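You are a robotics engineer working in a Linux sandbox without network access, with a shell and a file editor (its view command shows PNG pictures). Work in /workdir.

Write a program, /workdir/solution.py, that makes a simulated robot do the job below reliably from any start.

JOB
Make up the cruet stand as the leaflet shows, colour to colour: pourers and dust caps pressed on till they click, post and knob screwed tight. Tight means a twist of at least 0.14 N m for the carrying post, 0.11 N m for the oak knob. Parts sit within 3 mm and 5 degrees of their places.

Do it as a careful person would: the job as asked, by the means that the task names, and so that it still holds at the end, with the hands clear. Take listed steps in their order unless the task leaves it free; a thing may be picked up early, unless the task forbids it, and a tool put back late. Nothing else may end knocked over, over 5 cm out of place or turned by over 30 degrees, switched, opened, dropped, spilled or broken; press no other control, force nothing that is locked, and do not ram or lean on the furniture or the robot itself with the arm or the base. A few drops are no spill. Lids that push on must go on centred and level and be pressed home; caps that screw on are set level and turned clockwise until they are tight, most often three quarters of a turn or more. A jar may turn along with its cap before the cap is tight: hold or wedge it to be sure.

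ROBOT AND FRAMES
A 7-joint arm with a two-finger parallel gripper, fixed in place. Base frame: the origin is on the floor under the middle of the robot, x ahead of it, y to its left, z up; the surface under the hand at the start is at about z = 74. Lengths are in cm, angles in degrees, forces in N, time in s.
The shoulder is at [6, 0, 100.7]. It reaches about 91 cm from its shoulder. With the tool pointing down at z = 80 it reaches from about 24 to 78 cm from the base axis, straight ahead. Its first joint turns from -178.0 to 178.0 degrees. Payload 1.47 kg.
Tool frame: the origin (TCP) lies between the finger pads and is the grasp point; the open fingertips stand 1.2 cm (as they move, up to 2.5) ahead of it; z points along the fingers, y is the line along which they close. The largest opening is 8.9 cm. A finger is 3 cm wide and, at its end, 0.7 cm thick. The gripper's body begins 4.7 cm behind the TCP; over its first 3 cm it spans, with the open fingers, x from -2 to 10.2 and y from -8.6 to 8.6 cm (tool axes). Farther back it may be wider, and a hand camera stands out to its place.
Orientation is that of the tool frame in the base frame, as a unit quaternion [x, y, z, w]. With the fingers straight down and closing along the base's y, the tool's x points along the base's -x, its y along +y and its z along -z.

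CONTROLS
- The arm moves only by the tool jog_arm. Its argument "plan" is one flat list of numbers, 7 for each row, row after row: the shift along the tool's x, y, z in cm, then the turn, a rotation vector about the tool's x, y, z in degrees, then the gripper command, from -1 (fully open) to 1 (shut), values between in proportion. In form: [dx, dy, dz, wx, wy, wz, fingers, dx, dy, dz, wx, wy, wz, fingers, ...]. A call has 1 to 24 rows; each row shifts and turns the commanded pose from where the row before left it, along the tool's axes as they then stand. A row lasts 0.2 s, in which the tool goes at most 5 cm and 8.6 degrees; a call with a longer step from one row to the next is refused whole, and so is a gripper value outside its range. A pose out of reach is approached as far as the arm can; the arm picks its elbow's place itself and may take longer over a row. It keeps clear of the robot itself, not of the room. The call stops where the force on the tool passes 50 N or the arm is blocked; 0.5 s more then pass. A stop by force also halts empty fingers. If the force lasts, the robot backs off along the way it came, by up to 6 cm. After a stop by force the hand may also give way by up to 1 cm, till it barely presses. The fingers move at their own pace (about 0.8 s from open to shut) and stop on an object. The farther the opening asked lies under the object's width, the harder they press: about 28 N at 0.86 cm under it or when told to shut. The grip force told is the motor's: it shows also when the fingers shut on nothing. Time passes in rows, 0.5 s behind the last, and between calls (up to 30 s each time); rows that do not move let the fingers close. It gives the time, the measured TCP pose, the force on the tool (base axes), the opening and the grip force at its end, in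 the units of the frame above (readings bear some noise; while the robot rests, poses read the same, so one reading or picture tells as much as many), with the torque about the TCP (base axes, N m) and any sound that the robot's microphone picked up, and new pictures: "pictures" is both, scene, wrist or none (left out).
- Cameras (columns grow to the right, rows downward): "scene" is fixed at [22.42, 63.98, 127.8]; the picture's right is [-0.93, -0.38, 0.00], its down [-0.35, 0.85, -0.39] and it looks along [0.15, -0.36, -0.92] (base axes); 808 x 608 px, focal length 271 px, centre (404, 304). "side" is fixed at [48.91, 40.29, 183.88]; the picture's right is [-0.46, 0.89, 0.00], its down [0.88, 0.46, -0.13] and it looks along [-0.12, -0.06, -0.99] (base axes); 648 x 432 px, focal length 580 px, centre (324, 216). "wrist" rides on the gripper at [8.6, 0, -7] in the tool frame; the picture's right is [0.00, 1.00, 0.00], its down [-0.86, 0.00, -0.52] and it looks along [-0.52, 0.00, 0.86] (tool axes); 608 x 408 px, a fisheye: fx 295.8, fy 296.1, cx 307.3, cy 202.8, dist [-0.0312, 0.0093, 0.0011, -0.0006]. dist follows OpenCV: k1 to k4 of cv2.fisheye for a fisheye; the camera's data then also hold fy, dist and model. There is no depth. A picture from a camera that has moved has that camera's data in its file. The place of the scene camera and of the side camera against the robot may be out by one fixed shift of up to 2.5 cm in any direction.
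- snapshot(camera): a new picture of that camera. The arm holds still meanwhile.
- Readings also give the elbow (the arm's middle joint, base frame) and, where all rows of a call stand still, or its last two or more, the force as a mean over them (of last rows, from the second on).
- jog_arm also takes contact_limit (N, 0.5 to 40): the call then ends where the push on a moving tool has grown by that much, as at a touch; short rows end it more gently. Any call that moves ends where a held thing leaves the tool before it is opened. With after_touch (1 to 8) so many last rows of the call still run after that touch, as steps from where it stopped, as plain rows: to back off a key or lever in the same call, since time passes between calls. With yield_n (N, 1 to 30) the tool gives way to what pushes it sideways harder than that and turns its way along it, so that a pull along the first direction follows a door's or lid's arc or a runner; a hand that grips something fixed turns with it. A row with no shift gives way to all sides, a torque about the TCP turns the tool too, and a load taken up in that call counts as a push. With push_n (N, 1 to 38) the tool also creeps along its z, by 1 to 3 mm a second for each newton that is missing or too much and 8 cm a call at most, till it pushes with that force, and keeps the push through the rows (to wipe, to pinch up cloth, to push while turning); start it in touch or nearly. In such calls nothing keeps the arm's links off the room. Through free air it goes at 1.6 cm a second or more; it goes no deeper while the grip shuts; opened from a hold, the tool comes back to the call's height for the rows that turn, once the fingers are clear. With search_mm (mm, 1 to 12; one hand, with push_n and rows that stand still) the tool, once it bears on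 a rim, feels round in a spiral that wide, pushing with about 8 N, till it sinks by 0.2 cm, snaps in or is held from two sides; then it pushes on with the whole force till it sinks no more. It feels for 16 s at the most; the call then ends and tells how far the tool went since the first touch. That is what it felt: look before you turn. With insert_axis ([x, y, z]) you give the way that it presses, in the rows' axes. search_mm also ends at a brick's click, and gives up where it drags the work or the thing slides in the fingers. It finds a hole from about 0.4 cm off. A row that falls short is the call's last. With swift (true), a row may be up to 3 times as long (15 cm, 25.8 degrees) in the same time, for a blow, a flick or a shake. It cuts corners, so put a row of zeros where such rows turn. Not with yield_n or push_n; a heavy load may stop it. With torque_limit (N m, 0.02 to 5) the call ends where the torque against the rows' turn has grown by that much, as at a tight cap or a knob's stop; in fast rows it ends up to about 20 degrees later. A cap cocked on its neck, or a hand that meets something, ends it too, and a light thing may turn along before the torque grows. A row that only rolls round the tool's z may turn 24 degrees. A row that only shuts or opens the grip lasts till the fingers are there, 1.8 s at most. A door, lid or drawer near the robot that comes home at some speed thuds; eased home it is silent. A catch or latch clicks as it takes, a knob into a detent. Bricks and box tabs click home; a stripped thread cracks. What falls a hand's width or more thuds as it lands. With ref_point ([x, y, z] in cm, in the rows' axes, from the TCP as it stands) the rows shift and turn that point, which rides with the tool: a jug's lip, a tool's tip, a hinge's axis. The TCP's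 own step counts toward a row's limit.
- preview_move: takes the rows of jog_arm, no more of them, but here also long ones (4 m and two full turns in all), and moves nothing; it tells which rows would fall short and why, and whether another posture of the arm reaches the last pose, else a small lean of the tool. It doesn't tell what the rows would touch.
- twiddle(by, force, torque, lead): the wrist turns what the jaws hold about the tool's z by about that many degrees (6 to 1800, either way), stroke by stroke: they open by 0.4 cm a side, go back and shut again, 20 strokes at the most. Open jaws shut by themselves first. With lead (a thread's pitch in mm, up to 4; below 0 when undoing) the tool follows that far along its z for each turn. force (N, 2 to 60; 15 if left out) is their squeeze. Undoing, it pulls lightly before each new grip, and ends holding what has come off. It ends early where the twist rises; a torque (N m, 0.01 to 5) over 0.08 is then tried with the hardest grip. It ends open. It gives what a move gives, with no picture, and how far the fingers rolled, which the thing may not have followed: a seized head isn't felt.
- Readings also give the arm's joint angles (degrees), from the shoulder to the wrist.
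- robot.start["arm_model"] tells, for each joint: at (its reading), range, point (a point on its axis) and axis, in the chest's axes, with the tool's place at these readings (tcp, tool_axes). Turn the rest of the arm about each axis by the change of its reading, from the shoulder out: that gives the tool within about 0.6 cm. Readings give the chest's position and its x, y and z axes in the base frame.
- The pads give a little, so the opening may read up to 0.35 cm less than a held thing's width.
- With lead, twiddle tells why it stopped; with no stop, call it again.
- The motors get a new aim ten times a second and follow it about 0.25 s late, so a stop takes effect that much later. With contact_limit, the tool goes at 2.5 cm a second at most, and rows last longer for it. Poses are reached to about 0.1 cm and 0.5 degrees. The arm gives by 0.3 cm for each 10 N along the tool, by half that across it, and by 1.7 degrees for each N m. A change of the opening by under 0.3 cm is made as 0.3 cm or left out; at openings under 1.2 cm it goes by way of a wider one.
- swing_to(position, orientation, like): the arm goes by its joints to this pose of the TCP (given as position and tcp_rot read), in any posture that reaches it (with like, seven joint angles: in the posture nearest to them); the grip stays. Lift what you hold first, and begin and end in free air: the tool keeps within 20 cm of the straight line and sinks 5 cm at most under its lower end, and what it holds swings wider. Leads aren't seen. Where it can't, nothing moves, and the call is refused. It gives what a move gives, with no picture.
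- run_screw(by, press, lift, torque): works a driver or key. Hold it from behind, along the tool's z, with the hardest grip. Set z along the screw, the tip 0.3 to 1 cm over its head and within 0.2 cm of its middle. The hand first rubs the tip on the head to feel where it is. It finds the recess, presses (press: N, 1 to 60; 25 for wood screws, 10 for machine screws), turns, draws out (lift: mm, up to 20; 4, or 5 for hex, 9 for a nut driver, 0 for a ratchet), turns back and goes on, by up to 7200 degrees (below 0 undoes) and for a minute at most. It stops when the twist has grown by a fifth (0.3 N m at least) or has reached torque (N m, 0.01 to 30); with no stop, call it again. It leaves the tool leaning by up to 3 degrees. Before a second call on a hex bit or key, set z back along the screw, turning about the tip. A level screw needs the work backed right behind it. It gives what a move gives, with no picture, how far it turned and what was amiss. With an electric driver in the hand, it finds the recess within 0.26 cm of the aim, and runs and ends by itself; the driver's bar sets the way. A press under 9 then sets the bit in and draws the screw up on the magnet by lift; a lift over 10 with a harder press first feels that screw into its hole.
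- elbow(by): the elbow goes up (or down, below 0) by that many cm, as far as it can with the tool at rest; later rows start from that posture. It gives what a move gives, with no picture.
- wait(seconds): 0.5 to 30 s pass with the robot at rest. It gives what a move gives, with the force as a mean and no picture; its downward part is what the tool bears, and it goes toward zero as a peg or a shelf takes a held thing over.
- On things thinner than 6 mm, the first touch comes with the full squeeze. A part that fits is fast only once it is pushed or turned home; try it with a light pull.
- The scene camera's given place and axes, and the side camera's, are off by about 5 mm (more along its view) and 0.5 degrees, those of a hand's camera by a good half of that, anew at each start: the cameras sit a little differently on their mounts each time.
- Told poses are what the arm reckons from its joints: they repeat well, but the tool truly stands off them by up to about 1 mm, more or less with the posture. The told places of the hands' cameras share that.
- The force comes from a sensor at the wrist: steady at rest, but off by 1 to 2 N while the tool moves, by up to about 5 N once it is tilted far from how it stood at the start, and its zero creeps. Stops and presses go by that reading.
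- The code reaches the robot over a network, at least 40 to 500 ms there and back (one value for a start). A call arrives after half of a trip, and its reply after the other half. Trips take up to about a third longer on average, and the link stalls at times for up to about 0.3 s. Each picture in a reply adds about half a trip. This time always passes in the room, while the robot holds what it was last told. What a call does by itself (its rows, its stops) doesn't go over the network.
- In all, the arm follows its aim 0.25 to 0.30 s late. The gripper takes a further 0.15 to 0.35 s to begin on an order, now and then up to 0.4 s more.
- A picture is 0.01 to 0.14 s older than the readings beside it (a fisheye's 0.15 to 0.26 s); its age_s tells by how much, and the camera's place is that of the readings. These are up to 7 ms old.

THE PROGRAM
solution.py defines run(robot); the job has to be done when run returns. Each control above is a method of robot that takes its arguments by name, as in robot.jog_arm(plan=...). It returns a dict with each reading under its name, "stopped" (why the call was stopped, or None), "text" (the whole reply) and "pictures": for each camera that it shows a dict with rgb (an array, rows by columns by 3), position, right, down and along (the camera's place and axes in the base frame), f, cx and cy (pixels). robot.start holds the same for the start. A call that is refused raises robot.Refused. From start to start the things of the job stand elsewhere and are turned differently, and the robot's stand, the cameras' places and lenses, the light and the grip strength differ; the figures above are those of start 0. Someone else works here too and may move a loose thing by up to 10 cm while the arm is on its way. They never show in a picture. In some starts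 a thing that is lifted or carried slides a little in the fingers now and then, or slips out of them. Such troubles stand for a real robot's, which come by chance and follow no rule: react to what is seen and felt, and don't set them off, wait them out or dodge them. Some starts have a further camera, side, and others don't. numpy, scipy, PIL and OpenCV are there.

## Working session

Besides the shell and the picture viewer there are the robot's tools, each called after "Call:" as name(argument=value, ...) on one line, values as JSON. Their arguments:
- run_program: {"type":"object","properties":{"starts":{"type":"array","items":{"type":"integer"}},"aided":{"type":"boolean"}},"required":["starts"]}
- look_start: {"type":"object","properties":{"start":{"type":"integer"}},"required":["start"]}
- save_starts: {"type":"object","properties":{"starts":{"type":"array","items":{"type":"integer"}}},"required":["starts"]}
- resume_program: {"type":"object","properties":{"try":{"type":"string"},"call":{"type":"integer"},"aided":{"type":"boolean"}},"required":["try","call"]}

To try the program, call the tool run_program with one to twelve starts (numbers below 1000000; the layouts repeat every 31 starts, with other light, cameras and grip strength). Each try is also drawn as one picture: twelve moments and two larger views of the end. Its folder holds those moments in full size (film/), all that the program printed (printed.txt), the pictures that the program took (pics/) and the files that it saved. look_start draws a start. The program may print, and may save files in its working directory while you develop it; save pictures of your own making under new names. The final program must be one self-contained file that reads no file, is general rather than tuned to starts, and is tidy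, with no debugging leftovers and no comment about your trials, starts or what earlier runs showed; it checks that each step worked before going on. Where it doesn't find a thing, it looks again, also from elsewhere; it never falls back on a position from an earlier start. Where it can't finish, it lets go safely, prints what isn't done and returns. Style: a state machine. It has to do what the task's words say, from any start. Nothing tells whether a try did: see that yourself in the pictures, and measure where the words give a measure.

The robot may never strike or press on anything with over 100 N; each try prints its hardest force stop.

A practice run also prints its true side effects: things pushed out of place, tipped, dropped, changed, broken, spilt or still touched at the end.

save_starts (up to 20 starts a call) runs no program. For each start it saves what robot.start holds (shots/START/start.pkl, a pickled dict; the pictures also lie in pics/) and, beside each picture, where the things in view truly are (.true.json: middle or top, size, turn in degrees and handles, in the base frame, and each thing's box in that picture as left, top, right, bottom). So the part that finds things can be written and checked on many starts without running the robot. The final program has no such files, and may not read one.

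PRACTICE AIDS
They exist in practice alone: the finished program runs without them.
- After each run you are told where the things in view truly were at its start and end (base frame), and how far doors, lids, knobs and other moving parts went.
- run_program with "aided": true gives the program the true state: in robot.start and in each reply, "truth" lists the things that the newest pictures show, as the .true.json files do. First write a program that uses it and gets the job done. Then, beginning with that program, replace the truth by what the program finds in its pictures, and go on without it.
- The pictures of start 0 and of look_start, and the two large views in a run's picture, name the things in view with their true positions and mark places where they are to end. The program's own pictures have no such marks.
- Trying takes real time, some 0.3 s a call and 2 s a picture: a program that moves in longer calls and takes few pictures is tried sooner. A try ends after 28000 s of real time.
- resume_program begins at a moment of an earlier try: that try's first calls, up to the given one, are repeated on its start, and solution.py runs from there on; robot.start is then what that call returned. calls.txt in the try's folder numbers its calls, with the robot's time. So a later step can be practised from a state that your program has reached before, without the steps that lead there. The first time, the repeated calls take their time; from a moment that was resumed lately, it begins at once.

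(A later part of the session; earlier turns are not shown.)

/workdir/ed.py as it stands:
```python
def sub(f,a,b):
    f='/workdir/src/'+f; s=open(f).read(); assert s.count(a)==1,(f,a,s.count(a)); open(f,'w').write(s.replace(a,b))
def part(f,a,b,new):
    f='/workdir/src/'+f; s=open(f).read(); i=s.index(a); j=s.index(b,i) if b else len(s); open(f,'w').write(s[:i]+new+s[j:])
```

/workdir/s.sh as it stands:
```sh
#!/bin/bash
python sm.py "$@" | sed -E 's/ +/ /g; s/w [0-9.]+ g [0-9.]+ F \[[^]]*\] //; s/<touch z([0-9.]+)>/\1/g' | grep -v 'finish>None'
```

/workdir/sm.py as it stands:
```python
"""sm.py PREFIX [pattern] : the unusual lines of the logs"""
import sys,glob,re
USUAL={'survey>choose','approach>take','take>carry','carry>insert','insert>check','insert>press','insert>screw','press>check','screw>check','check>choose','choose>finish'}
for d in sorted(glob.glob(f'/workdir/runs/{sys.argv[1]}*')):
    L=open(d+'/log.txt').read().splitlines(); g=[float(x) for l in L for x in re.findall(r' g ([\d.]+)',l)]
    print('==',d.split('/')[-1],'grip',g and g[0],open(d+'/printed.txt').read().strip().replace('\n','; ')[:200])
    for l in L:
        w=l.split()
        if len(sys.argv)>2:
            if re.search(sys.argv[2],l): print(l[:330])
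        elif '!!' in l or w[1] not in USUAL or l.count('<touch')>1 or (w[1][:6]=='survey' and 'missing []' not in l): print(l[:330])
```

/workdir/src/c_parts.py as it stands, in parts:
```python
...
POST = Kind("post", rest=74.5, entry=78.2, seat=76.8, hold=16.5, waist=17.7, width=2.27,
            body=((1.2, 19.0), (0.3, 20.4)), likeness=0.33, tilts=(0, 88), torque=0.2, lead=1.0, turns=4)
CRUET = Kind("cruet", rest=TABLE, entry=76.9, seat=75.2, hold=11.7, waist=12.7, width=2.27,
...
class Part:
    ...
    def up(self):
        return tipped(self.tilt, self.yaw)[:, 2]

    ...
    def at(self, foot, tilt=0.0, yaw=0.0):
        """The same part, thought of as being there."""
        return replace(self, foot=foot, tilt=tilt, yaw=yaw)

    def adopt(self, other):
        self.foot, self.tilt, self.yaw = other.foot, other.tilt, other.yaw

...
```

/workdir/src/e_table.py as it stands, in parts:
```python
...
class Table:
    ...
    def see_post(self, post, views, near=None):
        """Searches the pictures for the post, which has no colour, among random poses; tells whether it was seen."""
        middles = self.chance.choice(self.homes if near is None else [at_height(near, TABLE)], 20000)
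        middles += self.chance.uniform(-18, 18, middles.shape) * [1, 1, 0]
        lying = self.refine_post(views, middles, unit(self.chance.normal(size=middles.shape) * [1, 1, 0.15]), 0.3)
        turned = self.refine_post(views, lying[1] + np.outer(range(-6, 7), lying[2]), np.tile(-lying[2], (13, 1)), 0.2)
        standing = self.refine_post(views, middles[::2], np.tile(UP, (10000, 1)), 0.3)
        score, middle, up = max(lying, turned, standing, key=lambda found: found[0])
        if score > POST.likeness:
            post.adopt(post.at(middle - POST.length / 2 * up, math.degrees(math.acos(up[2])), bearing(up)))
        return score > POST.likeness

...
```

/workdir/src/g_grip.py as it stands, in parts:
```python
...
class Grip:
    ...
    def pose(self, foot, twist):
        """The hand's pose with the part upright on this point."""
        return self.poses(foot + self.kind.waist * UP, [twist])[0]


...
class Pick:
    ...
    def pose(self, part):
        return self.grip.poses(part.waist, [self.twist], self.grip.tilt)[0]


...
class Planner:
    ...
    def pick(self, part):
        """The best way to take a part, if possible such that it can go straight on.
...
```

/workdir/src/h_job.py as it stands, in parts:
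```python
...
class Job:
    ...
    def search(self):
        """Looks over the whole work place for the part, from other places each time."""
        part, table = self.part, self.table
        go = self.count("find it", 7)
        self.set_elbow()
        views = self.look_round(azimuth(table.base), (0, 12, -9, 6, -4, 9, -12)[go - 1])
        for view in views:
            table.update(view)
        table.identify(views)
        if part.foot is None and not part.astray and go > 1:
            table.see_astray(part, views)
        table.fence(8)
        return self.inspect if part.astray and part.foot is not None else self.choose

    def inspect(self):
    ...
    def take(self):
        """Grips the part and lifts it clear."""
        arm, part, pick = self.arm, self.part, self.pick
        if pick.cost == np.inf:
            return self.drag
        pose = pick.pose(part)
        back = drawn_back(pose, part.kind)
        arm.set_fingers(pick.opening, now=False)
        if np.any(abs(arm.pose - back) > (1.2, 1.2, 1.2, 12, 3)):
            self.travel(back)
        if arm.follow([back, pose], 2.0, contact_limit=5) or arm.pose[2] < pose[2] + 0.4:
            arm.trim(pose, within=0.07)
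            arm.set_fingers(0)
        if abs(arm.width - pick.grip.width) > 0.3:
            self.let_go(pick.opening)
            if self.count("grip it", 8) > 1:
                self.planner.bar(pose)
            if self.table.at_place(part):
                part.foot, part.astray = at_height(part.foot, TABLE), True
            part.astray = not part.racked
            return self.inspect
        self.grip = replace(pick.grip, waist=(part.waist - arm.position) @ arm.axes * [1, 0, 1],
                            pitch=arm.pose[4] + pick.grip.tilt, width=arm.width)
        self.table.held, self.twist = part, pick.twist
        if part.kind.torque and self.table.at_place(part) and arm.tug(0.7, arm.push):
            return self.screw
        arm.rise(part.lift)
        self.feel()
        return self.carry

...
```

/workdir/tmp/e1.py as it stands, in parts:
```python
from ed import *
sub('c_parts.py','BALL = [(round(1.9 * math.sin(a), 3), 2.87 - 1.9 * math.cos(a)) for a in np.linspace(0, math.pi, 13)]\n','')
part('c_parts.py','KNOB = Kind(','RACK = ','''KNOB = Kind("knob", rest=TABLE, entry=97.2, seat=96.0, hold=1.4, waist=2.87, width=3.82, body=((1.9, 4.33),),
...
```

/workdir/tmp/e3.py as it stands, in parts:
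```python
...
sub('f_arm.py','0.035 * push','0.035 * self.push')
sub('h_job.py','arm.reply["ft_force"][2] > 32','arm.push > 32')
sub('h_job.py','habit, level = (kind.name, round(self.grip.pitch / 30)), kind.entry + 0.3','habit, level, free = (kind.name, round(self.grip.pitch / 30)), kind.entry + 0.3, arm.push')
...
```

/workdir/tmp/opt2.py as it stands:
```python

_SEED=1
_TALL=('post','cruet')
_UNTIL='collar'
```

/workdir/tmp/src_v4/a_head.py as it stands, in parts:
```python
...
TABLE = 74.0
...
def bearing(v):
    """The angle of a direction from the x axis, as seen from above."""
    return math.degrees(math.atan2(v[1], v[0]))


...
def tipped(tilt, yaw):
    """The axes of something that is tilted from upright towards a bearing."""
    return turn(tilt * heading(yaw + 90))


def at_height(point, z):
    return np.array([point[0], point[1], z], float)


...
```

View /workdir/tmp/o.png

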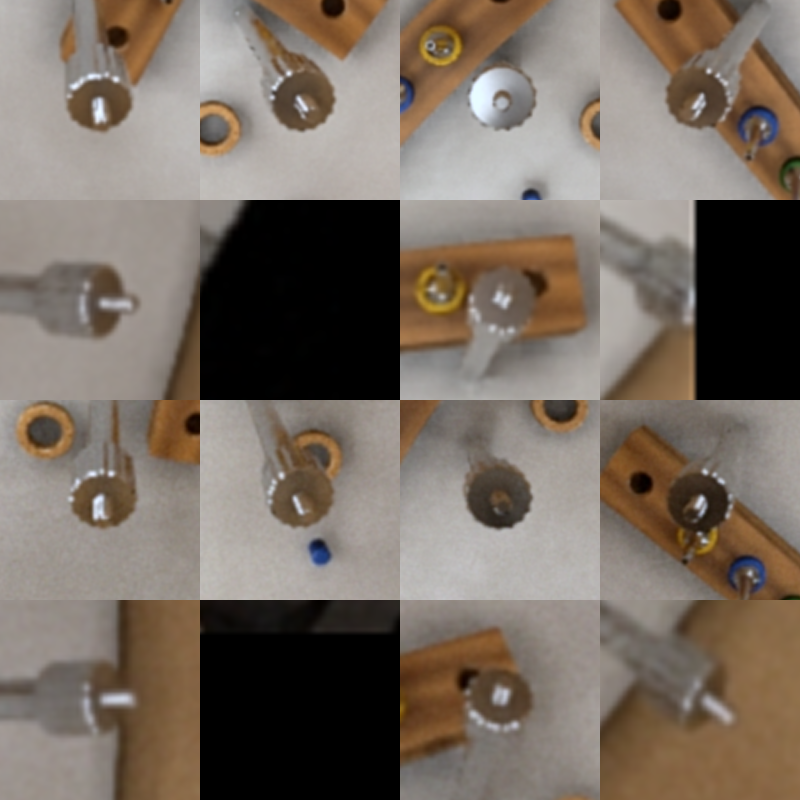

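```bash
cd /workdir && ./p - <<'E'
from ed import *
sub('h_job.py','''        return self.inspect if part.astray and part.foot is not None else self.choose
''','''        # A fallen part gets a closer look, but every other time the sighting from afar has to do.
        return self.inspect if part.astray and part.foot is not None and go % 2 else self.choose
''')
E
cat hook_slip.py tmp/opt.py; printf "\n_SEED=2\n_TALL=('post','cruet')\n_UNTIL='collar'\n" > tmp/opt2.py; ./build.sh "dbg.py tmp/opt2.py tmp/hook_tall.py"
```

```text
# test only: parts are let go at a random row of their way; slides are imitated by a wrong belief
_rng=[None]; _plan={}; _JOB=[None]
_carry=Job.carry
def _c(self):
    p=self.part; _JOB[0]=self
    if _rng[0] is None: _rng[0]=np.random.default_rng(int(abs(self.table.base[0])*10)+_SEED)
    if p not in _plan:
        r=_rng[0]; _plan[p]=r.uniform(0.05,1.15) if r.random()<_DROP.get(p.kind.name,0) else None
        if _plan[p] is None and r.random()<_SLIDE.get(p.kind.name,0):
            d=r.uniform(0.4,1.0); self.grip.waist=self.grip.waist+d*self.grip.up; _P('t0 FAKE-SLIDE',p,round(d,2))
    n=_carry(self)
    if _plan[p] is not None and n.__name__=='insert':
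        self.arm.follow([raised(self.arm.pose,-1.2)],1.0); _let(self.arm,[]); self.feel()
    return n
_c.__name__='carry'; Job.carry=_c
_jog=Arm.jog
def _let(arm,rows):
    job=_JOB[0]; p=job.part; _plan[p]=None
    _P('t0 FORCED-SLIP',p,job.held_foot(),'place',job.table.place_for(p))
    arm.set_fingers(arm.width+0.8,now=False); _jog(arm,[np.array(r)*0.3 for r in rows[:2]]+[np.zeros(6)]*3)
    arm.rise(3 if p.kind in(POST,CRUET,POURER) else 1); arm.set_fingers(0)
    if arm.width<0.4: raise Slipped
def _j(self,rows,pictures='none',**o):
    job=_JOB[0]
    if job and job.table.held and _plan.get(job.part) is not None and _plan[job.part]<1 and len(rows)>5:
        k=max(1,int(_plan[job.part]*(len(rows)-2))); _jog(self,list(rows[:k])+[np.zeros(6)]); _let(self,rows[k:]); raise Slipped
    return _jog(self,rows,pictures,**o)
Arm.jog=_j

_SEED=7
_DROP={'collar':0.2,'pourer':0.25,'cap':0.25,'knob':0.5,'cruet':0.15}
_SLIDE={'collar':0.1,'pourer':0.15,'cap':0.15,'knob':0.3,'cruet':0.15,'post':0.3}
1913 solution.py
```

Call:
run_program(starts=[21,22,23,24,25,26,27,28,29,30], aided=true)

```text
start 21: the program ran to its end; ended at 517 s after 146 calls; force stops 0; side effects: none; picture: runs/047_start21/film.png
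truly, at the start (base frame, cm): marble cruet base middle [3.9, 56.5, 76.1], turned -5.0 degrees; olive oil cruet middle [-16.7, 67.2, 80.9], turned 133.0 degrees; cork drip collar middle [34.4, 36.6, 74.5], turned 167.0 degrees; sunflower oil cruet middle [-13.0, 34.5, 80.9], turned 77.0 degrees; cork drip collar middle [28.0, 45.0, 74.5], turned 14.0 degrees; wine vinegar cruet middle [-4.5, 36.3, 80.9], turned 105.0 degrees; cork drip collar middle [18.8, 48.6, 74.5], turned -12.0 degrees; rice vinegar cruet middle [-13.0, 42.8, 80.9], turned 34.0 degrees; cork drip collar middle [15.6, 41.2, 74.5], turned 100.0 degrees; carrying post middle [42.8, 62.5, 84.7], turned -90.0 degrees; green pourer middle [28.5, 62.7, 79.0], turned 0.0 degrees; green dust cap middle [19.8, 56.2, 74.9], turned 116.0 degrees; yellow pourer middle [37.5, 62.6, 79.0], turned 0.0 degrees; yellow dust cap middle [56.5, 52.5, 74.9], turned -88.0 degrees; red pourer middle [24.0, 62.7, 79.0], turned 0.0 degrees; red dust cap middle [32.3, 76.4, 74.9], turned -93.0 degrees
truly, at the end (base frame, cm): marble cruet base middle [3.9, 56.5, 76.1], turned -5.0 degrees; olive oil cruet middle [-0.4, 61.5, 82.1], turned 121.0 degrees; cork drip collar middle [34.4, 36.6, 74.5], turned 167.0 degrees; sunflower oil cruet middle [9.0, 60.9, 82.1], turned -169.0 degrees; cork drip collar middle [28.0, 45.0, 74.5], turned 14.0 degrees; wine vinegar cruet middle [-1.2, 52.2, 82.1], turned 76.0 degrees; cork drip collar middle [18.8, 48.6, 74.5], turned -12.0 degrees; rice vinegar cruet middle [8.2, 51.3, 82.1], turned 7.0 degrees; cork drip collar middle [15.6, 41.2, 74.5], turned 100.0 degrees; carrying post middle [3.9, 56.5, 87.0], turned -45.0 degrees; green pourer middle [28.5, 62.6, 79.0],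 turned 0.0 degrees; green dust cap middle [19.8, 56.2, 74.9], turned 116.0 degrees; yellow pourer middle [37.5, 62.6, 79.0], turned 0.0 degrees; yellow dust cap middle [56.5, 52.5, 74.9], turned -88.0 degrees; red pourer middle [24.0, 62.7, 79.0], turned 0.0 degrees; red dust cap middle [32.3, 76.4, 74.9], turned -93.0 degrees
Not done: collar (blue)
Not done: collar (red)
Not done: collar (yellow)
Not done: collar (green)
Not done: pourer (blue)
Not done: pourer (red)
Not done: pourer (yellow)
Not done: pourer (green)
Not done: cap (blue)
Not done: cap (red)
Not done: cap (yellow)
Not done: cap (green)
Not done: knob

start 22: the program ran to its end; ended at 514 s after 147 calls; force stops 0; side effects: none; picture: runs/047_start22/film.png
truly, at the start (base frame, cm): marble cruet base middle [7.8, 51.2, 76.1], turned -3.0 degrees; olive oil cruet middle [5.2, 34.0, 80.9], turned 150.0 degrees; cork drip collar middle [18.6, 31.5, 74.5], turned 12.0 degrees; sunflower oil cruet middle [-20.2, 45.5, 80.9], turned 115.0 degrees; cork drip collar middle [51.2, 55.3, 74.5], turned 136.0 degrees; wine vinegar cruet middle [-6.8, 31.3, 80.9], turned 83.0 degrees; cork drip collar middle [54.5, 43.6, 74.5], turned -179.0 degrees; rice vinegar cruet middle [-18.8, 57.1, 80.9], turned -140.0 degrees; cork drip collar middle [26.8, 34.6, 74.5], turned -6.0 degrees; carrying post middle [42.3, 57.5, 84.7], turned -90.0 degrees; green pourer middle [28.0, 57.5, 79.0], turned 0.0 degrees; green dust cap middle [27.7, 72.8, 74.9], turned 168.0 degrees; yellow pourer middle [37.0, 57.5, 79.0], turned 0.0 degrees; yellow dust cap middle [-9.2, 48.0, 74.9], turned -132.0 degrees; red pourer middle [23.5, 57.5, 79.0], turned 0.0 degrees; red dust cap middle [26.6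, 65.2, 74.9], turned -7.0 degrees
truly, at the end (base frame, cm): marble cruet base middle [7.8, 51.2, 76.1], turned -3.0 degrees; olive oil cruet middle [3.5, 56.1, 82.1], turned 95.0 degrees; cork drip collar middle [18.6, 31.5, 74.5], turned 12.0 degrees; sunflower oil cruet middle [12.6, 55.6, 82.1], turned 68.0 degrees; cork drip collar middle [51.2, 55.3, 74.5], turned 136.0 degrees; wine vinegar cruet middle [2.9, 46.8, 82.1], turned -15.0 degrees; cork drip collar middle [54.5, 43.6, 74.5], turned -179.0 degrees; rice vinegar cruet middle [12.1, 46.2, 82.1], turned -171.0 degrees; cork drip collar middle [26.8, 34.6, 74.5], turned -6.0 degrees; carrying post middle [7.8, 51.2, 87.0], turned -67.0 degrees; green pourer middle [28.0, 57.5, 79.0], turned 0.0 degrees; green dust cap middle [27.7, 72.8, 74.9], turned 168.0 degrees; yellow pourer middle [37.0, 57.5, 79.0], turned 0.0 degrees; yellow dust cap middle [-9.2, 48.0, 74.9], turned -132.0 degrees; red pourer middle [23.5, 57.5, 79.0], turned 0.0 degrees; red dust cap middle [26.6, 65.2, 74.9], turned -7.0 degrees
Not done: collar (blue)
Not done: collar (red)
Not done: collar (yellow)
Not done: collar (green)
Not done: pourer (blue)
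Not done: pourer (red)
Not done: pourer (yellow)
Not done: pourer (green)
Not done: cap (blue)
Not done: cap (red)
Not done: cap (yellow)
Not done: cap (green)
Not done: knob

start 23: the program ran to its end; ended at 577 s after 180 calls; force stops 0; side effects: none; picture: runs/047_start23/film.png
truly, at the start (base frame, cm): marble cruet base middle [32.4, 37.9, 76.1], turned -123.0 degrees; olive oil cruet middle [9.8, 56.0, 80.9], turned -90.0 degrees; cork drip collar middle [53.3, 46.1, 74.5], turned -17.0 degrees; sunflower oil cruet middle [39.6, 55.5, 80.9], turned 33.0 degrees; cork drip collar middle [54.1, 23.5, 74.5], turned 127.0 degrees; wine vinegar cruet middle [24.5, 51.8, 80.9], turned 75.0 degrees; cork drip collar middle [76.0, 34.7, 74.5], turned 136.0 degrees; rice vinegar cruet middle [34.1, 61.0, 80.9], turned 146.0 degrees; cork drip collar middle [47.1, 26.0, 74.5], turned -19.0 degrees; carrying post middle [70.7, 18.5, 84.7], turned -146.0 degrees; green pourer middle [62.7, 30.3, 79.0], turned -56.0 degrees; green dust cap middle [60.4, 12.6, 74.9], turned -108.0 degrees; yellow pourer middle [67.8, 22.8, 79.0], turned -56.0 degrees; yellow dust cap middle [37.2, 20.7, 74.9], turned -133.0 degrees; red pourer middle [60.1, 34.0, 79.0], turned -56.0 degrees; red dust cap middle [60.3, -0.1, 74.9], turned -114.0 degrees
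truly, at the end (base frame, cm): marble cruet base middle [32.4, 37.9, 76.1], turned -122.0 degrees; olive oil cruet middle [38.9, 39.4, 82.1], turned 30.0 degrees; cork drip collar middle [53.3, 46.1, 74.5], turned -17.0 degrees; sunflower oil cruet middle [33.8, 31.5, 82.1], turned 22.0 degrees; cork drip collar middle [53.8, 24.1, 74.5], turned 141.0 degrees; wine vinegar cruet middle [30.9, 44.4, 82.1], turned 65.0 degrees; cork drip collar middle [76.0, 34.7, 74.5], turned 136.0 degrees; rice vinegar cruet middle [26.0, 36.5, 82.1], turned 133.0 degrees; cork drip collar middle [45.3, 27.1, 74.5], turned -7.0 degrees; carrying post middle [32.4, 37.9, 87.0], turned 93.0 degrees; green pourer middle [62.7, 30.3, 79.0], turned -56.0 degrees; green dust cap middle [60.4, 12.6, 74.9], turned -108.0 degrees; yellow pourer middle [67.8, 22.8, 79.0], turned -56.0 degrees; yellow dust cap middle [37.2, 20.7, 74.9], turned -133.0 degrees; red pourer middle [60.1, 34.0, 79.0], turned -56.0 degrees; red dust cap middle [60.3, -0.1, 74.9], turned -114.0 degrees
Not done: collar (blue)
Not done: collar (red)
Not done: collar (yellow)
Not done: collar (green)
Not done: pourer (blue)
Not done: pourer (red)
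Not done: pourer (yellow)
Not done: pourer (green)
Not done: cap (blue)
Not done: cap (red)
Not done: cap (yellow)
Not done: cap (green)
Not done: knob

start 24: the program ran to its end; ended at 614 s after 214 calls; force stops 0; side effects: none; picture: runs/047_start24/film.png
truly, at the start (base frame, cm): marble cruet base middle [32.3, 50.8, 76.1], turned 39.0 degrees; olive oil cruet middle [38.3, 65.4, 80.9], turned 152.0 degrees; cork drip collar middle [45.6, 33.0, 74.5], turned -100.0 degrees; sunflower oil cruet middle [24.0, 37.6, 80.9], turned 172.0 degrees; cork drip collar middle [38.8, 28.7, 74.5], turned -41.0 degrees; wine vinegar cruet middle [2.5, 67.1, 80.9], turned 131.0 degrees; cork drip collar middle [74.4, 11.1, 74.5], turned 107.0 degrees; rice vinegar cruet middle [8.9, 50.1, 80.9], turned -163.0 degrees; cork drip collar middle [59.1, 16.9, 74.5], turned -85.0 degrees; carrying post middle [65.0, 25.8, 84.7], turned -133.0 degrees; green pourer middle [54.5, 35.5, 79.0], turned -43.0 degrees; green dust cap middle [38.5, 20.4, 74.9], turned 165.0 degrees; yellow pourer middle [61.1, 29.4, 79.0], turned -43.0 degrees; yellow dust cap middle [71.0, 46.2, 74.9], turned 110.0 degrees; red pourer middle [51.2, 38.5, 79.0], turned -43.0 degrees; red dust cap middle [53.9, 1.3, 74.9], turned 97.0 degrees
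truly, at the end (base frame, cm): marble cruet base middle [32.3, 50.8, 76.1], turned 39.0 degrees; olive oil cruet middle [25.6, 51.4, 82.1], turned 128.0 degrees; cork drip collar middle [45.6, 33.0, 74.5], turned -100.0 degrees; sunflower oil cruet middle [33.1, 57.5, 82.1], turned -15.0 degrees; cork drip collar middle [38.8, 28.7, 74.5], turned -41.0 degrees; wine vinegar cruet middle [31.5, 44.2, 82.1], turned 88.0 degrees; cork drip collar middle [74.4, 11.1, 74.5], turned 107.0 degrees; rice vinegar cruet middle [38.9, 50.2, 82.1], turned 137.0 degrees; cork drip collar middle [63.8, 12.8, 74.5], turned -97.0 degrees; carrying post middle [32.3, 50.8, 87.0], turned 40.0 degrees; green pourer middle [54.5, 35.5, 79.0], turned -43.0 degrees; green dust cap middle [38.5, 20.4, 74.9], turned 165.0 degrees; yellow pourer middle [61.1, 29.4, 79.0], turned -43.0 degrees; yellow dust cap middle [71.0, 46.2, 74.9], turned 110.0 degrees; red pourer middle [51.2, 38.5, 79.0], turned -43.0 degrees; red dust cap middle [53.9, 1.3, 74.9], turned 97.0 degrees
Not done: collar (blue)
Not done: collar (red)
Not done: collar (yellow)
Not done: collar (green)
Not done: pourer (blue)
Not done: pourer (red)
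Not done: pourer (yellow)
Not done: pourer (green)
Not done: cap (blue)
Not done: cap (red)
Not done: cap (yellow)
Not done: cap (green)
Not done: knob

start 25: the program ran to its end; ended at 484 s after 135 calls; force stops 0; side effects: none; picture: runs/047_start25/film.png
truly, at the start (base frame, cm): marble cruet base middle [2.6, 62.9, 76.1], turned 94.0 degrees; olive oil cruet middle [-12.6, 61.5, 80.9], turned 71.0 degrees; cork drip collar middle [4.2, 35.8, 74.5], turned -160.0 degrees; sunflower oil cruet middle [-11.0, 48.5, 80.9], turned -107.0 degrees; cork drip collar middle [51.7, 40.2, 74.5], turned 47.0 degrees; wine vinegar cruet middle [0.5, 43.4, 80.9], turned -109.0 degrees; cork drip collar middle [20.5, 41.8, 74.5], turned 131.0 degrees; rice vinegar cruet middle [-12.6, 70.1, 80.9], turned 61.0 degrees; cork drip collar middle [24.0, 51.9, 74.5], turned 85.0 degrees; carrying post middle [45.3, 66.3, 84.7], turned -83.0 degrees; green pourer middle [31.1, 64.5, 79.0], turned 7.0 degrees; green dust cap middle [20.2, 67.2, 74.9], turned 2.0 degrees; yellow pourer middle [40.0, 65.6, 79.0], turned 7.0 degrees; yellow dust cap middle [17.9, 50.3, 74.9], turned 0.0 degrees; red pourer middle [26.6, 64.0, 79.0], turned 7.0 degrees; red dust cap middle [35.3, 47.5, 74.9], turned 50.0 degrees
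truly, at the end (base frame, cm): marble cruet base middle [2.6, 62.9, 76.1], turned 94.0 degrees; olive oil cruet middle [-1.7, 57.9, 82.1], turned 52.0 degrees; cork drip collar middle [4.2, 35.8, 74.5], turned -160.0 degrees; sunflower oil cruet middle [-2.3, 67.3, 82.1], turned 2.0 degrees; cork drip collar middle [51.7, 40.2, 74.5], turned 47.0 degrees; wine vinegar cruet middle [7.6, 58.6, 82.1], turned -118.0 degrees; cork drip collar middle [20.5, 41.8, 74.5], turned 131.0 degrees; rice vinegar cruet middle [7.0, 67.9, 82.1], turned 26.0 degrees; cork drip collar middle [24.0, 51.9, 74.5], turned 85.0 degrees; carrying post middle [2.6, 62.9, 87.0], turned -52.0 degrees; green pourer middle [31.1, 64.5, 79.0], turned 7.0 degrees; green dust cap middle [20.2, 67.2, 74.9], turned 2.0 degrees; yellow pourer middle [40.0, 65.6, 79.0], turned 7.0 degrees; yellow dust cap middle [26.2, 44.3, 74.9], turned -53.0 degrees; red pourer middle [26.6, 64.0, 79.0], turned 7.0 degrees; red dust cap middle [35.3, 47.5, 74.9], turned 50.0 degrees
Not done: collar (blue)
Not done: collar (red)
Not done: collar (yellow)
Not done: collar (green)
Not done: pourer (blue)
Not done: pourer (red)
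Not done: pourer (yellow)
Not done: pourer (green)
Not done: cap (blue)
Not done: cap (red)
Not done: cap (yellow)
Not done: cap (green)
Not done: knob

start 26: the program ran to its end; ended at 444 s after 120 calls; force stops 0; side effects: none; picture: runs/047_start26/film.png
truly, at the start (base frame, cm): marble cruet base middle [4.3, 49.2, 76.1], turned 57.0 degrees; olive oil cruet middle [-23.6, 62.3, 80.9], turned -82.0 degrees; cork drip collar middle [8.2, 31.1, 74.5], turned -50.0 degrees; sunflower oil cruet middle [-16.2, 57.1, 80.9], turned 95.0 degrees; cork drip collar middle [40.3, 46.5, 74.5], turned 162.0 degrees; wine vinegar cruet middle [-5.5, 31.6, 80.9], turned -100.0 degrees; cork drip collar middle [25.1, 37.5, 74.5], turned 93.0 degrees; rice vinegar cruet middle [-23.3, 36.5, 80.9], turned -174.0 degrees; cork drip collar middle [48.3, 40.3, 74.5], turned 137.0 degrees; carrying post middle [46.3, 58.0, 84.7], turned -92.0 degrees; green pourer middle [32.0, 58.6, 79.0], turned -2.0 degrees; green dust cap middle [30.7, 40.1, 74.9], turned 116.0 degrees; yellow pourer middle [41.0, 58.2, 79.0], turned -2.0 degrees; yellow dust cap middle [54.8, 36.4, 74.9], turned 96.0 degrees; red pourer middle [27.5, 58.8, 79.0], turned -2.0 degrees; red dust cap middle [40.9, 37.8, 74.9], turned -15.0 degrees
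truly, at the end (base frame, cm): marble cruet base middle [4.3, 49.2, 76.1], turned 57.0 degrees; olive oil cruet middle [-23.6, 62.3, 80.9], turned -82.0 degrees; cork drip collar middle [8.2, 31.1, 74.5], turned -50.0 degrees; sunflower oil cruet middle [-16.2, 57.1, 80.9], turned 95.0 degrees; cork drip collar middle [40.3, 46.5, 74.5], turned 162.0 degrees; wine vinegar cruet middle [-5.3, 31.9, 80.9], turned -100.0 degrees; cork drip collar middle [25.1, 37.5, 74.5], turned 93.0 degrees; rice vinegar cruet middle [-23.3, 36.5, 80.9], turned -174.0 degrees; cork drip collar middle [48.3, 40.3, 74.5], turned 137.0 degrees; carrying post middle [1.0, 38.0, 76.9], turned -95.0 degrees; green pourer middle [32.0, 58.6, 79.0], turned -2.0 degrees; green dust cap middle [30.7, 40.1, 74.9], turned 116.0 degrees; yellow pourer middle [41.0, 58.3, 79.0], turned -3.0 degrees; yellow dust cap middle [54.8, 36.4, 74.9], turned 96.0 degrees; red pourer middle [27.6, 58.9, 79.0], turned -5.0 degrees; red dust cap middle [40.9, 37.8, 74.9], turned -15.0 degrees
Stopping: post: too many goes to get at it
Not done: post
Not done: cruet (blue)
Not done: cruet (red)
Not done: cruet (yellow)
Not done: cruet (green)
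Not done: collar (blue)
Not done: collar (red)
Not done: collar (yellow)
Not done: collar (green)
Not done: pourer (blue)
Not done: pourer (red)
Not done: pourer (yellow)
Not done: pourer (green)
Not done: cap (blue)
Not done: cap (red)
Not done: cap (yellow)
Not done: cap (green)
Not done: knob

start 27: the program ran to its end; ended at 382 s after 93 calls; force stops 0; side effects: none; picture: runs/047_start27/film.png
truly, at the start (base frame, cm): marble cruet base middle [42.6, 5.8, 76.1], turned -173.0 degrees; olive oil cruet middle [49.3, 32.6, 80.9], turned 7.0 degrees; cork drip collar middle [38.0, -21.6, 74.5], turned 16.0 degrees; sunflower oil cruet middle [46.0, 22.5, 80.9], turned 70.0 degrees; cork drip collar middle [32.6, -9.6, 74.5], turned -142.0 degrees; wine vinegar cruet middle [36.1, 22.7, 80.9], turned -89.0 degrees; cork drip collar middle [46.7, -20.0, 74.5], turned -57.0 degrees; rice vinegar cruet middle [30.7, 40.0, 80.9], turned 21.0 degrees; cork drip collar middle [55.3, -38.8, 74.5], turned -103.0 degrees; carrying post middle [57.0, -27.8, 84.7], turned -179.0 degrees; green pourer middle [56.8, -13.5, 79.0], turned -89.0 degrees; green dust cap middle [32.9, -17.6, 74.9], turned -142.0 degrees; yellow pourer middle [56.9, -22.5, 79.0], turned -89.0 degrees; yellow dust cap middle [72.8, -14.4, 74.9], turned 30.0 degrees; red pourer middle [56.7, -9.0, 79.0], turned -89.0 degrees; red dust cap middle [58.5, 5.1, 74.9], turned 151.0 degrees
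truly, at the end (base frame, cm): marble cruet base middle [42.6, 5.8, 76.1], turned -173.0 degrees; olive oil cruet middle [49.3, 32.6, 80.9], turned 7.0 degrees; cork drip collar middle [38.0, -21.6, 74.5], turned 16.0 degrees; sunflower oil cruet middle [46.0, 22.5, 80.9], turned 70.0 degrees; cork drip collar middle [32.6, -9.6, 74.5], turned -142.0 degrees; wine vinegar cruet middle [46.7, 11.0, 82.1], turned 167.0 degrees; cork drip collar middle [46.7, -20.0, 74.5], turned -57.0 degrees; rice vinegar cruet middle [30.7, 40.0, 80.9], turned 21.0 degrees; cork drip collar middle [55.3, -38.8, 74.5], turned -103.0 degrees; carrying post middle [42.6, 5.8, 87.0], turned -61.0 degrees; green pourer middle [56.8, -13.5, 79.0], turned -89.0 degrees; green dust cap middle [64.0, -47.8, 74.7], turned -139.0 degrees; yellow pourer middle [57.0, -22.5, 79.0], turned -89.0 degrees; yellow dust cap middle [72.8, -14.4, 74.9], turned 30.0 degrees; red pourer middle [56.7, -9.0, 79.0], turned -89.0 degrees; red dust cap middle [58.5, 5.1, 74.9], turned 151.0 degrees
Not done: cruet (blue)
Not done: cruet (yellow)
Not done: cruet (green)
Not done: collar (blue)
Not done: collar (red)
Not done: collar (yellow)
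Not done: collar (green)
Not done: pourer (blue)
Not done: pourer (red)
Not done: pourer (yellow)
Not done: pourer (green)
Not done: cap (blue)
Not done: cap (red)
Not done: cap (yellow)
Not done: cap (green)
Not done: knob

start 28: the program ran to its end; ended at 534 s after 149 calls; force stops 0; side effects: none; picture: runs/047_start28/film.png
truly, at the start (base frame, cm): marble cruet base middle [47.5, 6.5, 76.1], turned -164.0 degrees; olive oil cruet middle [31.4, 12.9, 80.9], turned -45.0 degrees; cork drip collar middle [41.5, -37.0, 74.5], turned -162.0 degrees; sunflower oil cruet middle [63.2, 9.7, 80.9], turned -169.0 degrees; cork drip collar middle [31.3, 1.6, 74.5], turned 35.0 degrees; wine vinegar cruet middle [34.6, 31.2, 80.9], turned 38.0 degrees; cork drip collar middle [43.4, -12.7, 74.5], turned -152.0 degrees; rice vinegar cruet middle [49.2, 34.2, 80.9], turned 99.0 degrees; cork drip collar middle [31.8, -35.7, 74.5], turned -62.0 degrees; carrying post middle [55.6, -30.5, 84.7], turned 174.0 degrees; green pourer middle [57.2, -16.3, 79.0], turned -96.0 degrees; green dust cap middle [44.0, -22.2, 74.9], turned 127.0 degrees; yellow pourer middle [56.2, -25.3, 79.0], turned -96.0 degrees; yellow dust cap middle [42.7, -28.9, 74.9], turned 33.0 degrees; red pourer middle [57.7, -11.8, 79.0], turned -96.0 degrees; red dust cap middle [64.0, -33.7, 74.9], turned -162.0 degrees
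truly, at the end (base frame, cm): marble cruet base middle [47.5, 6.5, 76.1], turned -164.0 degrees; olive oil cruet middle [53.4, 3.4, 82.1], turned -156.0 degrees; cork drip collar middle [41.5, -37.0, 74.5], turned -162.0 degrees; sunflower oil cruet middle [63.2, 9.7, 80.9], turned -169.0 degrees; cork drip collar middle [31.3, 1.6, 74.5], turned 35.0 degrees; wine vinegar cruet middle [34.6, 31.2, 80.9], turned 38.0 degrees; cork drip collar middle [43.4, -12.7, 74.5], turned -152.0 degrees; rice vinegar cruet middle [49.2, 34.2, 80.9], turned 99.0 degrees; cork drip collar middle [31.8, -35.7, 74.5], turned -62.0 degrees; carrying post middle [47.5, 6.5, 87.0], turned 119.0 degrees; green pourer middle [57.2, -16.3, 79.0], turned -96.0 degrees; green dust cap middle [44.0, -22.2, 74.9], turned 127.0 degrees; yellow pourer middle [56.2, -25.3, 79.0], turned -96.0 degrees; yellow dust cap middle [42.7, -28.9, 74.9], turned 33.0 degrees; red pourer middle [57.7, -11.8, 79.0], turned -96.0 degrees; red dust cap middle [64.0, -33.7, 74.9], turned -162.0 degrees
Not done: cruet (blue)
Not done: cruet (red)
Not done: cruet (yellow)
Not done: collar (blue)
Not done: collar (red)
Not done: collar (yellow)
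Not done: collar (green)
Not done: pourer (blue)
Not done: pourer (red)
Not done: pourer (yellow)
Not done: pourer (green)
Not done: cap (blue)
Not done: cap (red)
Not done: cap (yellow)
Not done: cap (green)
Not done: knob

start 29: the program ran to its end; ended at 540 s after 146 calls; force stops 0; side effects: none; picture: runs/047_start29/film.png
truly, at the start (base frame, cm): marble cruet base middle [50.5, 9.8, 76.1], turned -89.0 degrees; olive oil cruet middle [40.3, 42.0, 80.9], turned -157.0 degrees; cork drip collar middle [32.8, 6.5, 74.5], turned 93.0 degrees; sunflower oil cruet middle [55.6, 44.8, 80.9], turned -55.0 degrees; cork drip collar middle [35.7, -19.9, 74.5], turned -22.0 degrees; wine vinegar cruet middle [43.0, 32.3, 80.9], turned -156.0 degrees; cork drip collar middle [41.9, -27.0, 74.5], turned 21.0 degrees; rice vinegar cruet middle [44.3, 23.4, 80.9], turned -72.0 degrees; cork drip collar middle [31.8, -39.1, 74.5], turned -115.0 degrees; carrying post middle [60.0, -28.2, 84.7], turned 177.0 degrees; green pourer middle [60.8, -13.9, 79.0], turned -93.0 degrees; green dust cap middle [36.5, -28.9, 74.9], turned 146.0 degrees; yellow pourer middle [60.3, -22.9, 79.0], turned -93.0 degrees; yellow dust cap middle [54.1, -8.5, 74.9], turned 8.0 degrees; red pourer middle [61.1, -9.4, 79.0], turned -93.0 degrees; red dust cap middle [52.2, -3.9, 74.9], turned 43.0 degrees
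truly, at the end (base frame, cm): marble cruet base middle [50.5, 9.8, 76.1], turned -89.0 degrees; olive oil cruet middle [55.3, 14.6, 82.1], turned -85.0 degrees; cork drip collar middle [32.8, 6.5, 74.5], turned 93.0 degrees; sunflower oil cruet middle [55.2, 5.2, 82.1], turned -112.0 degrees; cork drip collar middle [35.7, -19.9, 74.5], turned -22.0 degrees; wine vinegar cruet middle [45.7, 14.4, 82.1], turned 154.0 degrees; cork drip collar middle [41.9, -27.0, 74.5], turned 21.0 degrees; rice vinegar cruet middle [45.9, 5.0, 82.1], turned -97.0 degrees; cork drip collar middle [31.8, -39.1, 74.5], turned -115.0 degrees; carrying post middle [50.5, 9.8, 87.0], turned -152.0 degrees; green pourer middle [60.8, -13.9, 79.0], turned -94.0 degrees; green dust cap middle [36.5, -28.9, 74.9], turned 146.0 degrees; yellow pourer middle [60.3, -22.9, 79.0], turned -94.0 degrees; yellow dust cap middle [54.1, -8.5, 74.9], turned 8.0 degrees; red pourer middle [61.1, -9.4, 79.0], turned -94.0 degrees; red dust cap middle [52.2, -3.9, 74.9], turned 43.0 degrees
Not done: collar (blue)
Not done: collar (red)
Not done: collar (yellow)
Not done: collar (green)
Not done: pourer (blue)
Not done: pourer (red)
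Not done: pourer (yellow)
Not done: pourer (green)
Not done: cap (blue)
Not done: cap (red)
Not done: cap (yellow)
Not done: cap (green)
Not done: knob

start 30: the program ran to its end; ended at 631 s after 174 calls; force stops 0; side effects: none; picture: runs/047_start30/film.png
truly, at the start (base frame, cm): marble cruet base middle [45.0, 49.3, 76.1], turned 138.0 degrees; olive oil cruet middle [17.6, 67.0, 80.9], turned -35.0 degrees; cork drip collar middle [26.8, 46.2, 74.5], turned -30.0 degrees; sunflower oil cruet middle [30.2, 65.0, 80.9], turned 17.0 degrees; cork drip collar middle [62.3, 23.8, 74.5], turned -143.0 degrees; wine vinegar cruet middle [15.7, 53.8, 80.9], turned 71.0 degrees; cork drip collar middle [53.6, 12.5, 74.5], turned -146.0 degrees; rice vinegar cruet middle [50.3, 63.6, 80.9], turned -63.0 degrees; cork drip collar middle [58.8, 6.6, 74.5], turned 127.0 degrees; carrying post middle [71.2, 26.0, 84.7], turned -140.0 degrees; green pourer middle [62.0, 36.9, 79.0], turned -50.0 degrees; green dust cap middle [83.3, 27.0, 74.9], turned 79.0 degrees; yellow pourer middle [67.8, 30.0, 79.0], turned -50.0 degrees; yellow dust cap middle [44.8, 20.8, 74.9], turned 96.0 degrees; red pourer middle [59.1, 40.3, 79.0], turned -50.0 degrees; red dust cap middle [56.4, 17.7, 74.9], turned -46.0 degrees
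truly, at the end (base frame, cm): marble cruet base middle [45.0, 49.3, 76.1], turned 138.0 degrees; olive oil cruet middle [45.3, 42.7, 82.1], turned -66.0 degrees; cork drip collar middle [26.8, 46.2, 74.5], turned -30.0 degrees; sunflower oil cruet middle [38.3, 48.9, 82.1], turned -6.0 degrees; cork drip collar middle [62.3, 23.8, 74.5], turned -143.0 degrees; wine vinegar cruet middle [51.6, 49.6, 82.1], turned -26.0 degrees; cork drip collar middle [53.6, 12.5, 74.5], turned -146.0 degrees; rice vinegar cruet middle [44.6, 55.9, 82.1], turned -142.0 degrees; cork drip collar middle [58.8, 6.6, 74.5], turned 127.0 degrees; carrying post middle [45.0, 49.3, 87.0], turned -94.0 degrees; green pourer middle [62.0, 36.9, 79.0], turned -50.0 degrees; green dust cap middle [83.3, 27.0, 74.9], turned 79.0 degrees; yellow pourer middle [67.8, 30.1, 79.0], turned -50.0 degrees; yellow dust cap middle [44.8, 20.8, 74.9], turned 96.0 degrees; red pourer middle [59.1, 40.4, 79.0], turned -50.0 degrees; red dust cap middle [56.4, 17.7, 74.9], turned -46.0 degrees
Not done: collar (blue)
Not done: collar (red)
Not done: collar (yellow)
Not done: collar (green)
Not done: pourer (blue)
Not done: pourer (red)
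Not done: pourer (yellow)
Not done: pourer (green)
Not done: cap (blue)
Not done: cap (red)
Not done: cap (yellow)
Not done: cap (green)
Not done: knob
```

```bash
cd /workdir && ./s.sh 047_start26 . | cut -c1-230 | head -40; grep -h -o '<!![^>]*>' runs/047_*/log.txt | cut -c1-90 | sed -E 's/[0-9.-]+//g' | sort | uniq -c; grep -c 'inspect>search' runs/047_*/log.txt | tr '\n' ' '; grep -h 'insert>' runs/047_*/log.txt | grep post | awk '{print $1,$2,gsub("<touch","")}' | tr '\n' ';'
```

```text
== 047_start26 grip 28.0 Stopping: post: too many goes to get at it; Not done: post; Not done: cruet (blue); Not done: cruet (red); Not done: cruet (yellow); Not done: cruet (green); Not done: collar (blue); Not done: collar 
t41.8 survey>choose None q3 -56 n15 cpu13 fix [-0.14 0.03 0.11 -0.35 -0.19 0.09] base [ 4.41 49.19 57.44] missing []
t59.1 approach>take post q3 -11 n3 cpu1 pitch 8.0 twist 0 cost 3.4 foot [46.27 58.17 74.5 ] err [ 0.03 -0.17 0. ] tilt 0
t67.0 take>carry post q3 -10 n4 cpu0 foot [46.27 58.16 77.81] err [-0.06 -0.17 -0.01] tilt 0
t0 FORCED-DROP post [ 8.7 49.74 80.16]
t83.9 slipped>inspect post q3 8 n8 cpu0 foot [ 8.64 49.71 74. ] err [12.16 -4.31 -7.9 ] tilt 97 !!
t99.1 inspect>choose post q3 15 n4 cpu12 foot [10.78 43.99 77.55] T95.88974443994171 Y8 err [-0.03 -0.01 -0.2 ] tilt 97 <see_post True 4>
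t115.8 approach>inspect post q3 5 n1 cpu0 pitch -30.0 twist 56 cost 7.2 foot [10.78 43.99 77.55] T95.88974443994171 Y8 err [-0.03 -0.01 -0.2 ] tilt 97
t134.2 inspect>take post q3 4 n5 cpu12 foot [10.71 44.2 78.19] T98.67557263100868 Y7 err [ 0.09 -0.11 -0.35] tilt 97 !! <see_post True 4>
t156.0 take>carry post q3 17 n4 cpu0 foot [10.67 44.33 81.38] err [ 0.02 0.03 -0.61] tilt 95 !!
t159.4 carry>insert post q3 27 n1 cpu0 foot [-12.02 42.1 79.62] err [ 0.24 0.17 -0.54] tilt 65 !! aim [0. 0.] tw 70.0 P 68
t170.4 insert>screw post q3 48 n3 cpu0 foot [ 4.48 49.24 76.71] err [0.53 0.27 0.09] tilt 4 !! 94.65
t188.2 screw>inspect post q3 46 n9 cpu0 <!! the jaws are shut, and hold nothing [4.42, 49.16, 96.27] [0.0, 0.2, -0.5]> <rolled 0.0 z96.27> <!! the jaws are shut, and hold nothing [4.42, 49.16, 96.27] [-0.1, 0.2, -0.5]> <rolled 0.0
t207.9 inspect>choose post q3 19 n6 cpu8 foot [10.76 41.39 78.52] T99.33820388702763 Y-161 err [-0.27 -0.03 0.03] tilt 102 <see_post True 4>
t207.9 approach>drag post q3 19 n0 cpu0 pitch -30.0 twist -91 cost inf foot [10.76 41.39 78.52] T99.33820388702763 Y-161 err [-0.27 -0.03 0.03] tilt 102
t231.2 drag>inspect post q3 15 n6 cpu1 82.09
t248.7 inspect>choose post q3 38 n5 cpu12 foot [10.52 41.55 79.37] T102.68337690529204 Y-159 err [-0.2 -0.04 -0.23] tilt 102 <see_post True 4>
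t248.7 approach>drag post q3 38 n0 cpu0 pitch -30.000000000000014 twist 88 cost inf foot [10.52 41.55 79.37] T102.68337690529204 Y-159 err [-0.2 -0.04 -0.23] tilt 102
t275.6 drag>inspect post q3 32 n5 cpu1 82.43
t293.0 inspect>choose post q3 38 n5 cpu12 foot [10.63 41.52 79.31] T101.61613616342146 Y-160 err [-0.24 -0.1 -0.35] tilt 102 !! <see_post True 4>
t293.0 approach>drag post q3 38 n0 cpu0 pitch -30.0 twist 88 cost inf foot [10.63 41.52 79.31] T101.61613616342146 Y-160 err [-0.24 -0.1 -0.35] tilt 102 !!
t320.0 drag>inspect post q3 31 n5 cpu1 82.04
t338.2 inspect>choose post q3 38 n5 cpu11 foot [10.6 41.5 79.29] T101.64603538935263 Y-160 err [-0.22 -0.07 -0.33] tilt 102 !! <see_post True 4>
t338.2 approach>drag post q3 38 n0 cpu0 pitch -29.999999999999986 twist 88 cost inf foot [10.6 41.5 79.29] T101.64603538935263 Y-160 err [-0.22 -0.07 -0.33] tilt 102 !!
t367.0 drag>inspect post q3 31 n8 cpu1 82.73
t384.3 inspect>choose post q3 39 n5 cpu11 foot [10.53 41.52 79.35] T102.64456295953465 Y-160 err [-0.19 -0.08 -0.22] tilt 102 <see_post True 4>
t384.3 approach>drag post q3 39 n0 cpu0 pitch -30.0 twist 88 cost inf foot [10.53 41.52 79.35] T102.64456295953465 Y-160 err [-0.19 -0.08 -0.22] tilt 102
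t413.6 drag>inspect post q3 28 n8 cpu1 82.63
t431.1 inspect>choose post q3 39 n5 cpu11 foot [10.7 41.51 79.02] T101.05809186025895 Y-160 err [-0.3 -0.07 -0.16] tilt 102 <see_post True 4>
t431.1 approach>drag post q3 39 n0 cpu0 pitch -30.000000000000014 twist 88 cost inf foot [10.7 41.51 79.02] T101.05809186025895 Y-160 err [-0.3 -0.07 -0.16] tilt 102
t431.1 drag post EXC !! Trouble('post: too many goes to get at it') [ -4.81 37.11 94.52 119.91 0.2 ] [-0.5, 0.4, -0.7] 8.88
      1 <!! stopped in row : the held thing left the tool; the commanded pose is now the measured
      4 <!! the jaws are shut, and hold nothing [, , ] [, , ]>
runs/047_start21/log.txt:0 runs/047_start22/log.txt:2 runs/047_start23/log.txt:0 runs/047_start24/log.txt:0 runs/047_start25/log.txt:0 runs/047_start26/log.txt:0 runs/047_start27/log.txt:0 runs/047_start28/log.txt:1 runs/047_start29/log.txt:0 runs/047_start30/log.txt:0 t158.4 insert>screw 1;t128.4 insert>screw 1;t216.6 insert>screw 6;t260.5 insert>screw 12;t161.7 insert>screw 1;t170.4 insert>screw 1;t169.4 insert>screw 2;t213.4 insert>screw 2;t167.3 insert>screw 1;t164.8 insert>screw 1;
```

View /workdir/runs/047_start26/film.png

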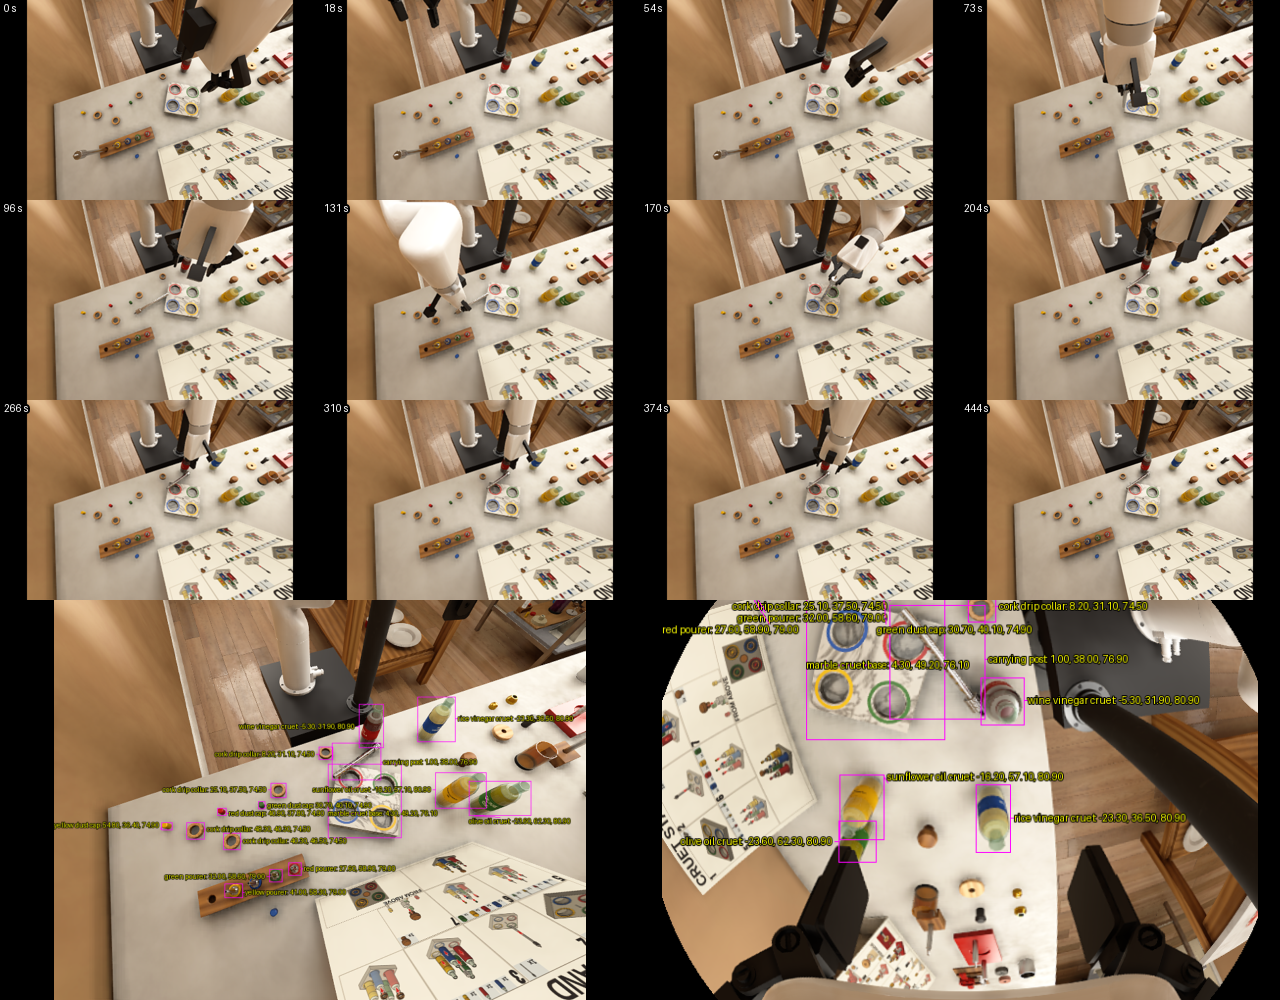

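```bash
cd /workdir && ./p - <<'E'
from ed import *
sub('c_parts.py','tilts=(0, 88)','tilts=(0, 88.3)')
sub('e_table.py','''        if score > POST.likeness:
            post.adopt(post.at(middle - POST.length / 2 * up, math.degrees(math.acos(up[2])), bearing(up)))
''','''        tilt, yaw = math.degrees(math.acos(up[2])), bearing(up)
        if abs(tilt - POST.tilts[1]) < 2.5 and middle[2] < TABLE + 1.5:
            tilt, middle = POST.tilts[1], at_height(middle, TABLE + 0.95)      # flat on the table
        if score > POST.likeness:
            post.adopt(post.at(middle - POST.length / 2 * tipped(tilt, yaw)[:, 2], tilt, yaw))
''')
sub('h_job.py','''pitch=arm.pose[4] + pick.grip.tilt, width=arm.width)''','''pitch=arm.pose[4] + pick.grip.tilt, width=arm.width, sure=part.tilt in part.kind.tilts)''')
E
awk 'length>120' src/*.py; grep -n "tilt" src/h_job.py src/e_table.py | head -30; printf "\n_SEED=2\n_TALL=('post',)\n_UNTIL='cruet'\n" > tmp/opt2.py; ./build.sh "dbg.py tmp/opt2.py tmp/hook_tall.py"
```

```text
src/h_job.py:135:        tilt, yaw = self.grip.pitch - arm.pose[4], bearing(arm.axes[:, 1]) + 90
src/h_job.py:139:            return [self.part.at(waist - kind.waist * tipped(tilt + p[3], yaw)[:, 2], tilt + p[3], yaw).item(view)]
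src/h_job.py:314:                            pitch=arm.pose[4] + pick.grip.tilt, width=arm.width, sure=part.tilt in part.kind.tilts)
src/e_table.py:198:        tilt, yaw = math.degrees(math.acos(up[2])), bearing(up)
src/e_table.py:199:        if abs(tilt - POST.tilts[1]) < 2.5 and middle[2] < TABLE + 1.5:
src/e_table.py:200:            tilt, middle = POST.tilts[1], at_height(middle, TABLE + 0.95)      # flat on the table
src/e_table.py:202:            post.adopt(post.at(middle - POST.length / 2 * tipped(tilt, yaw)[:, 2], tilt, yaw))
1916 solution.py
```

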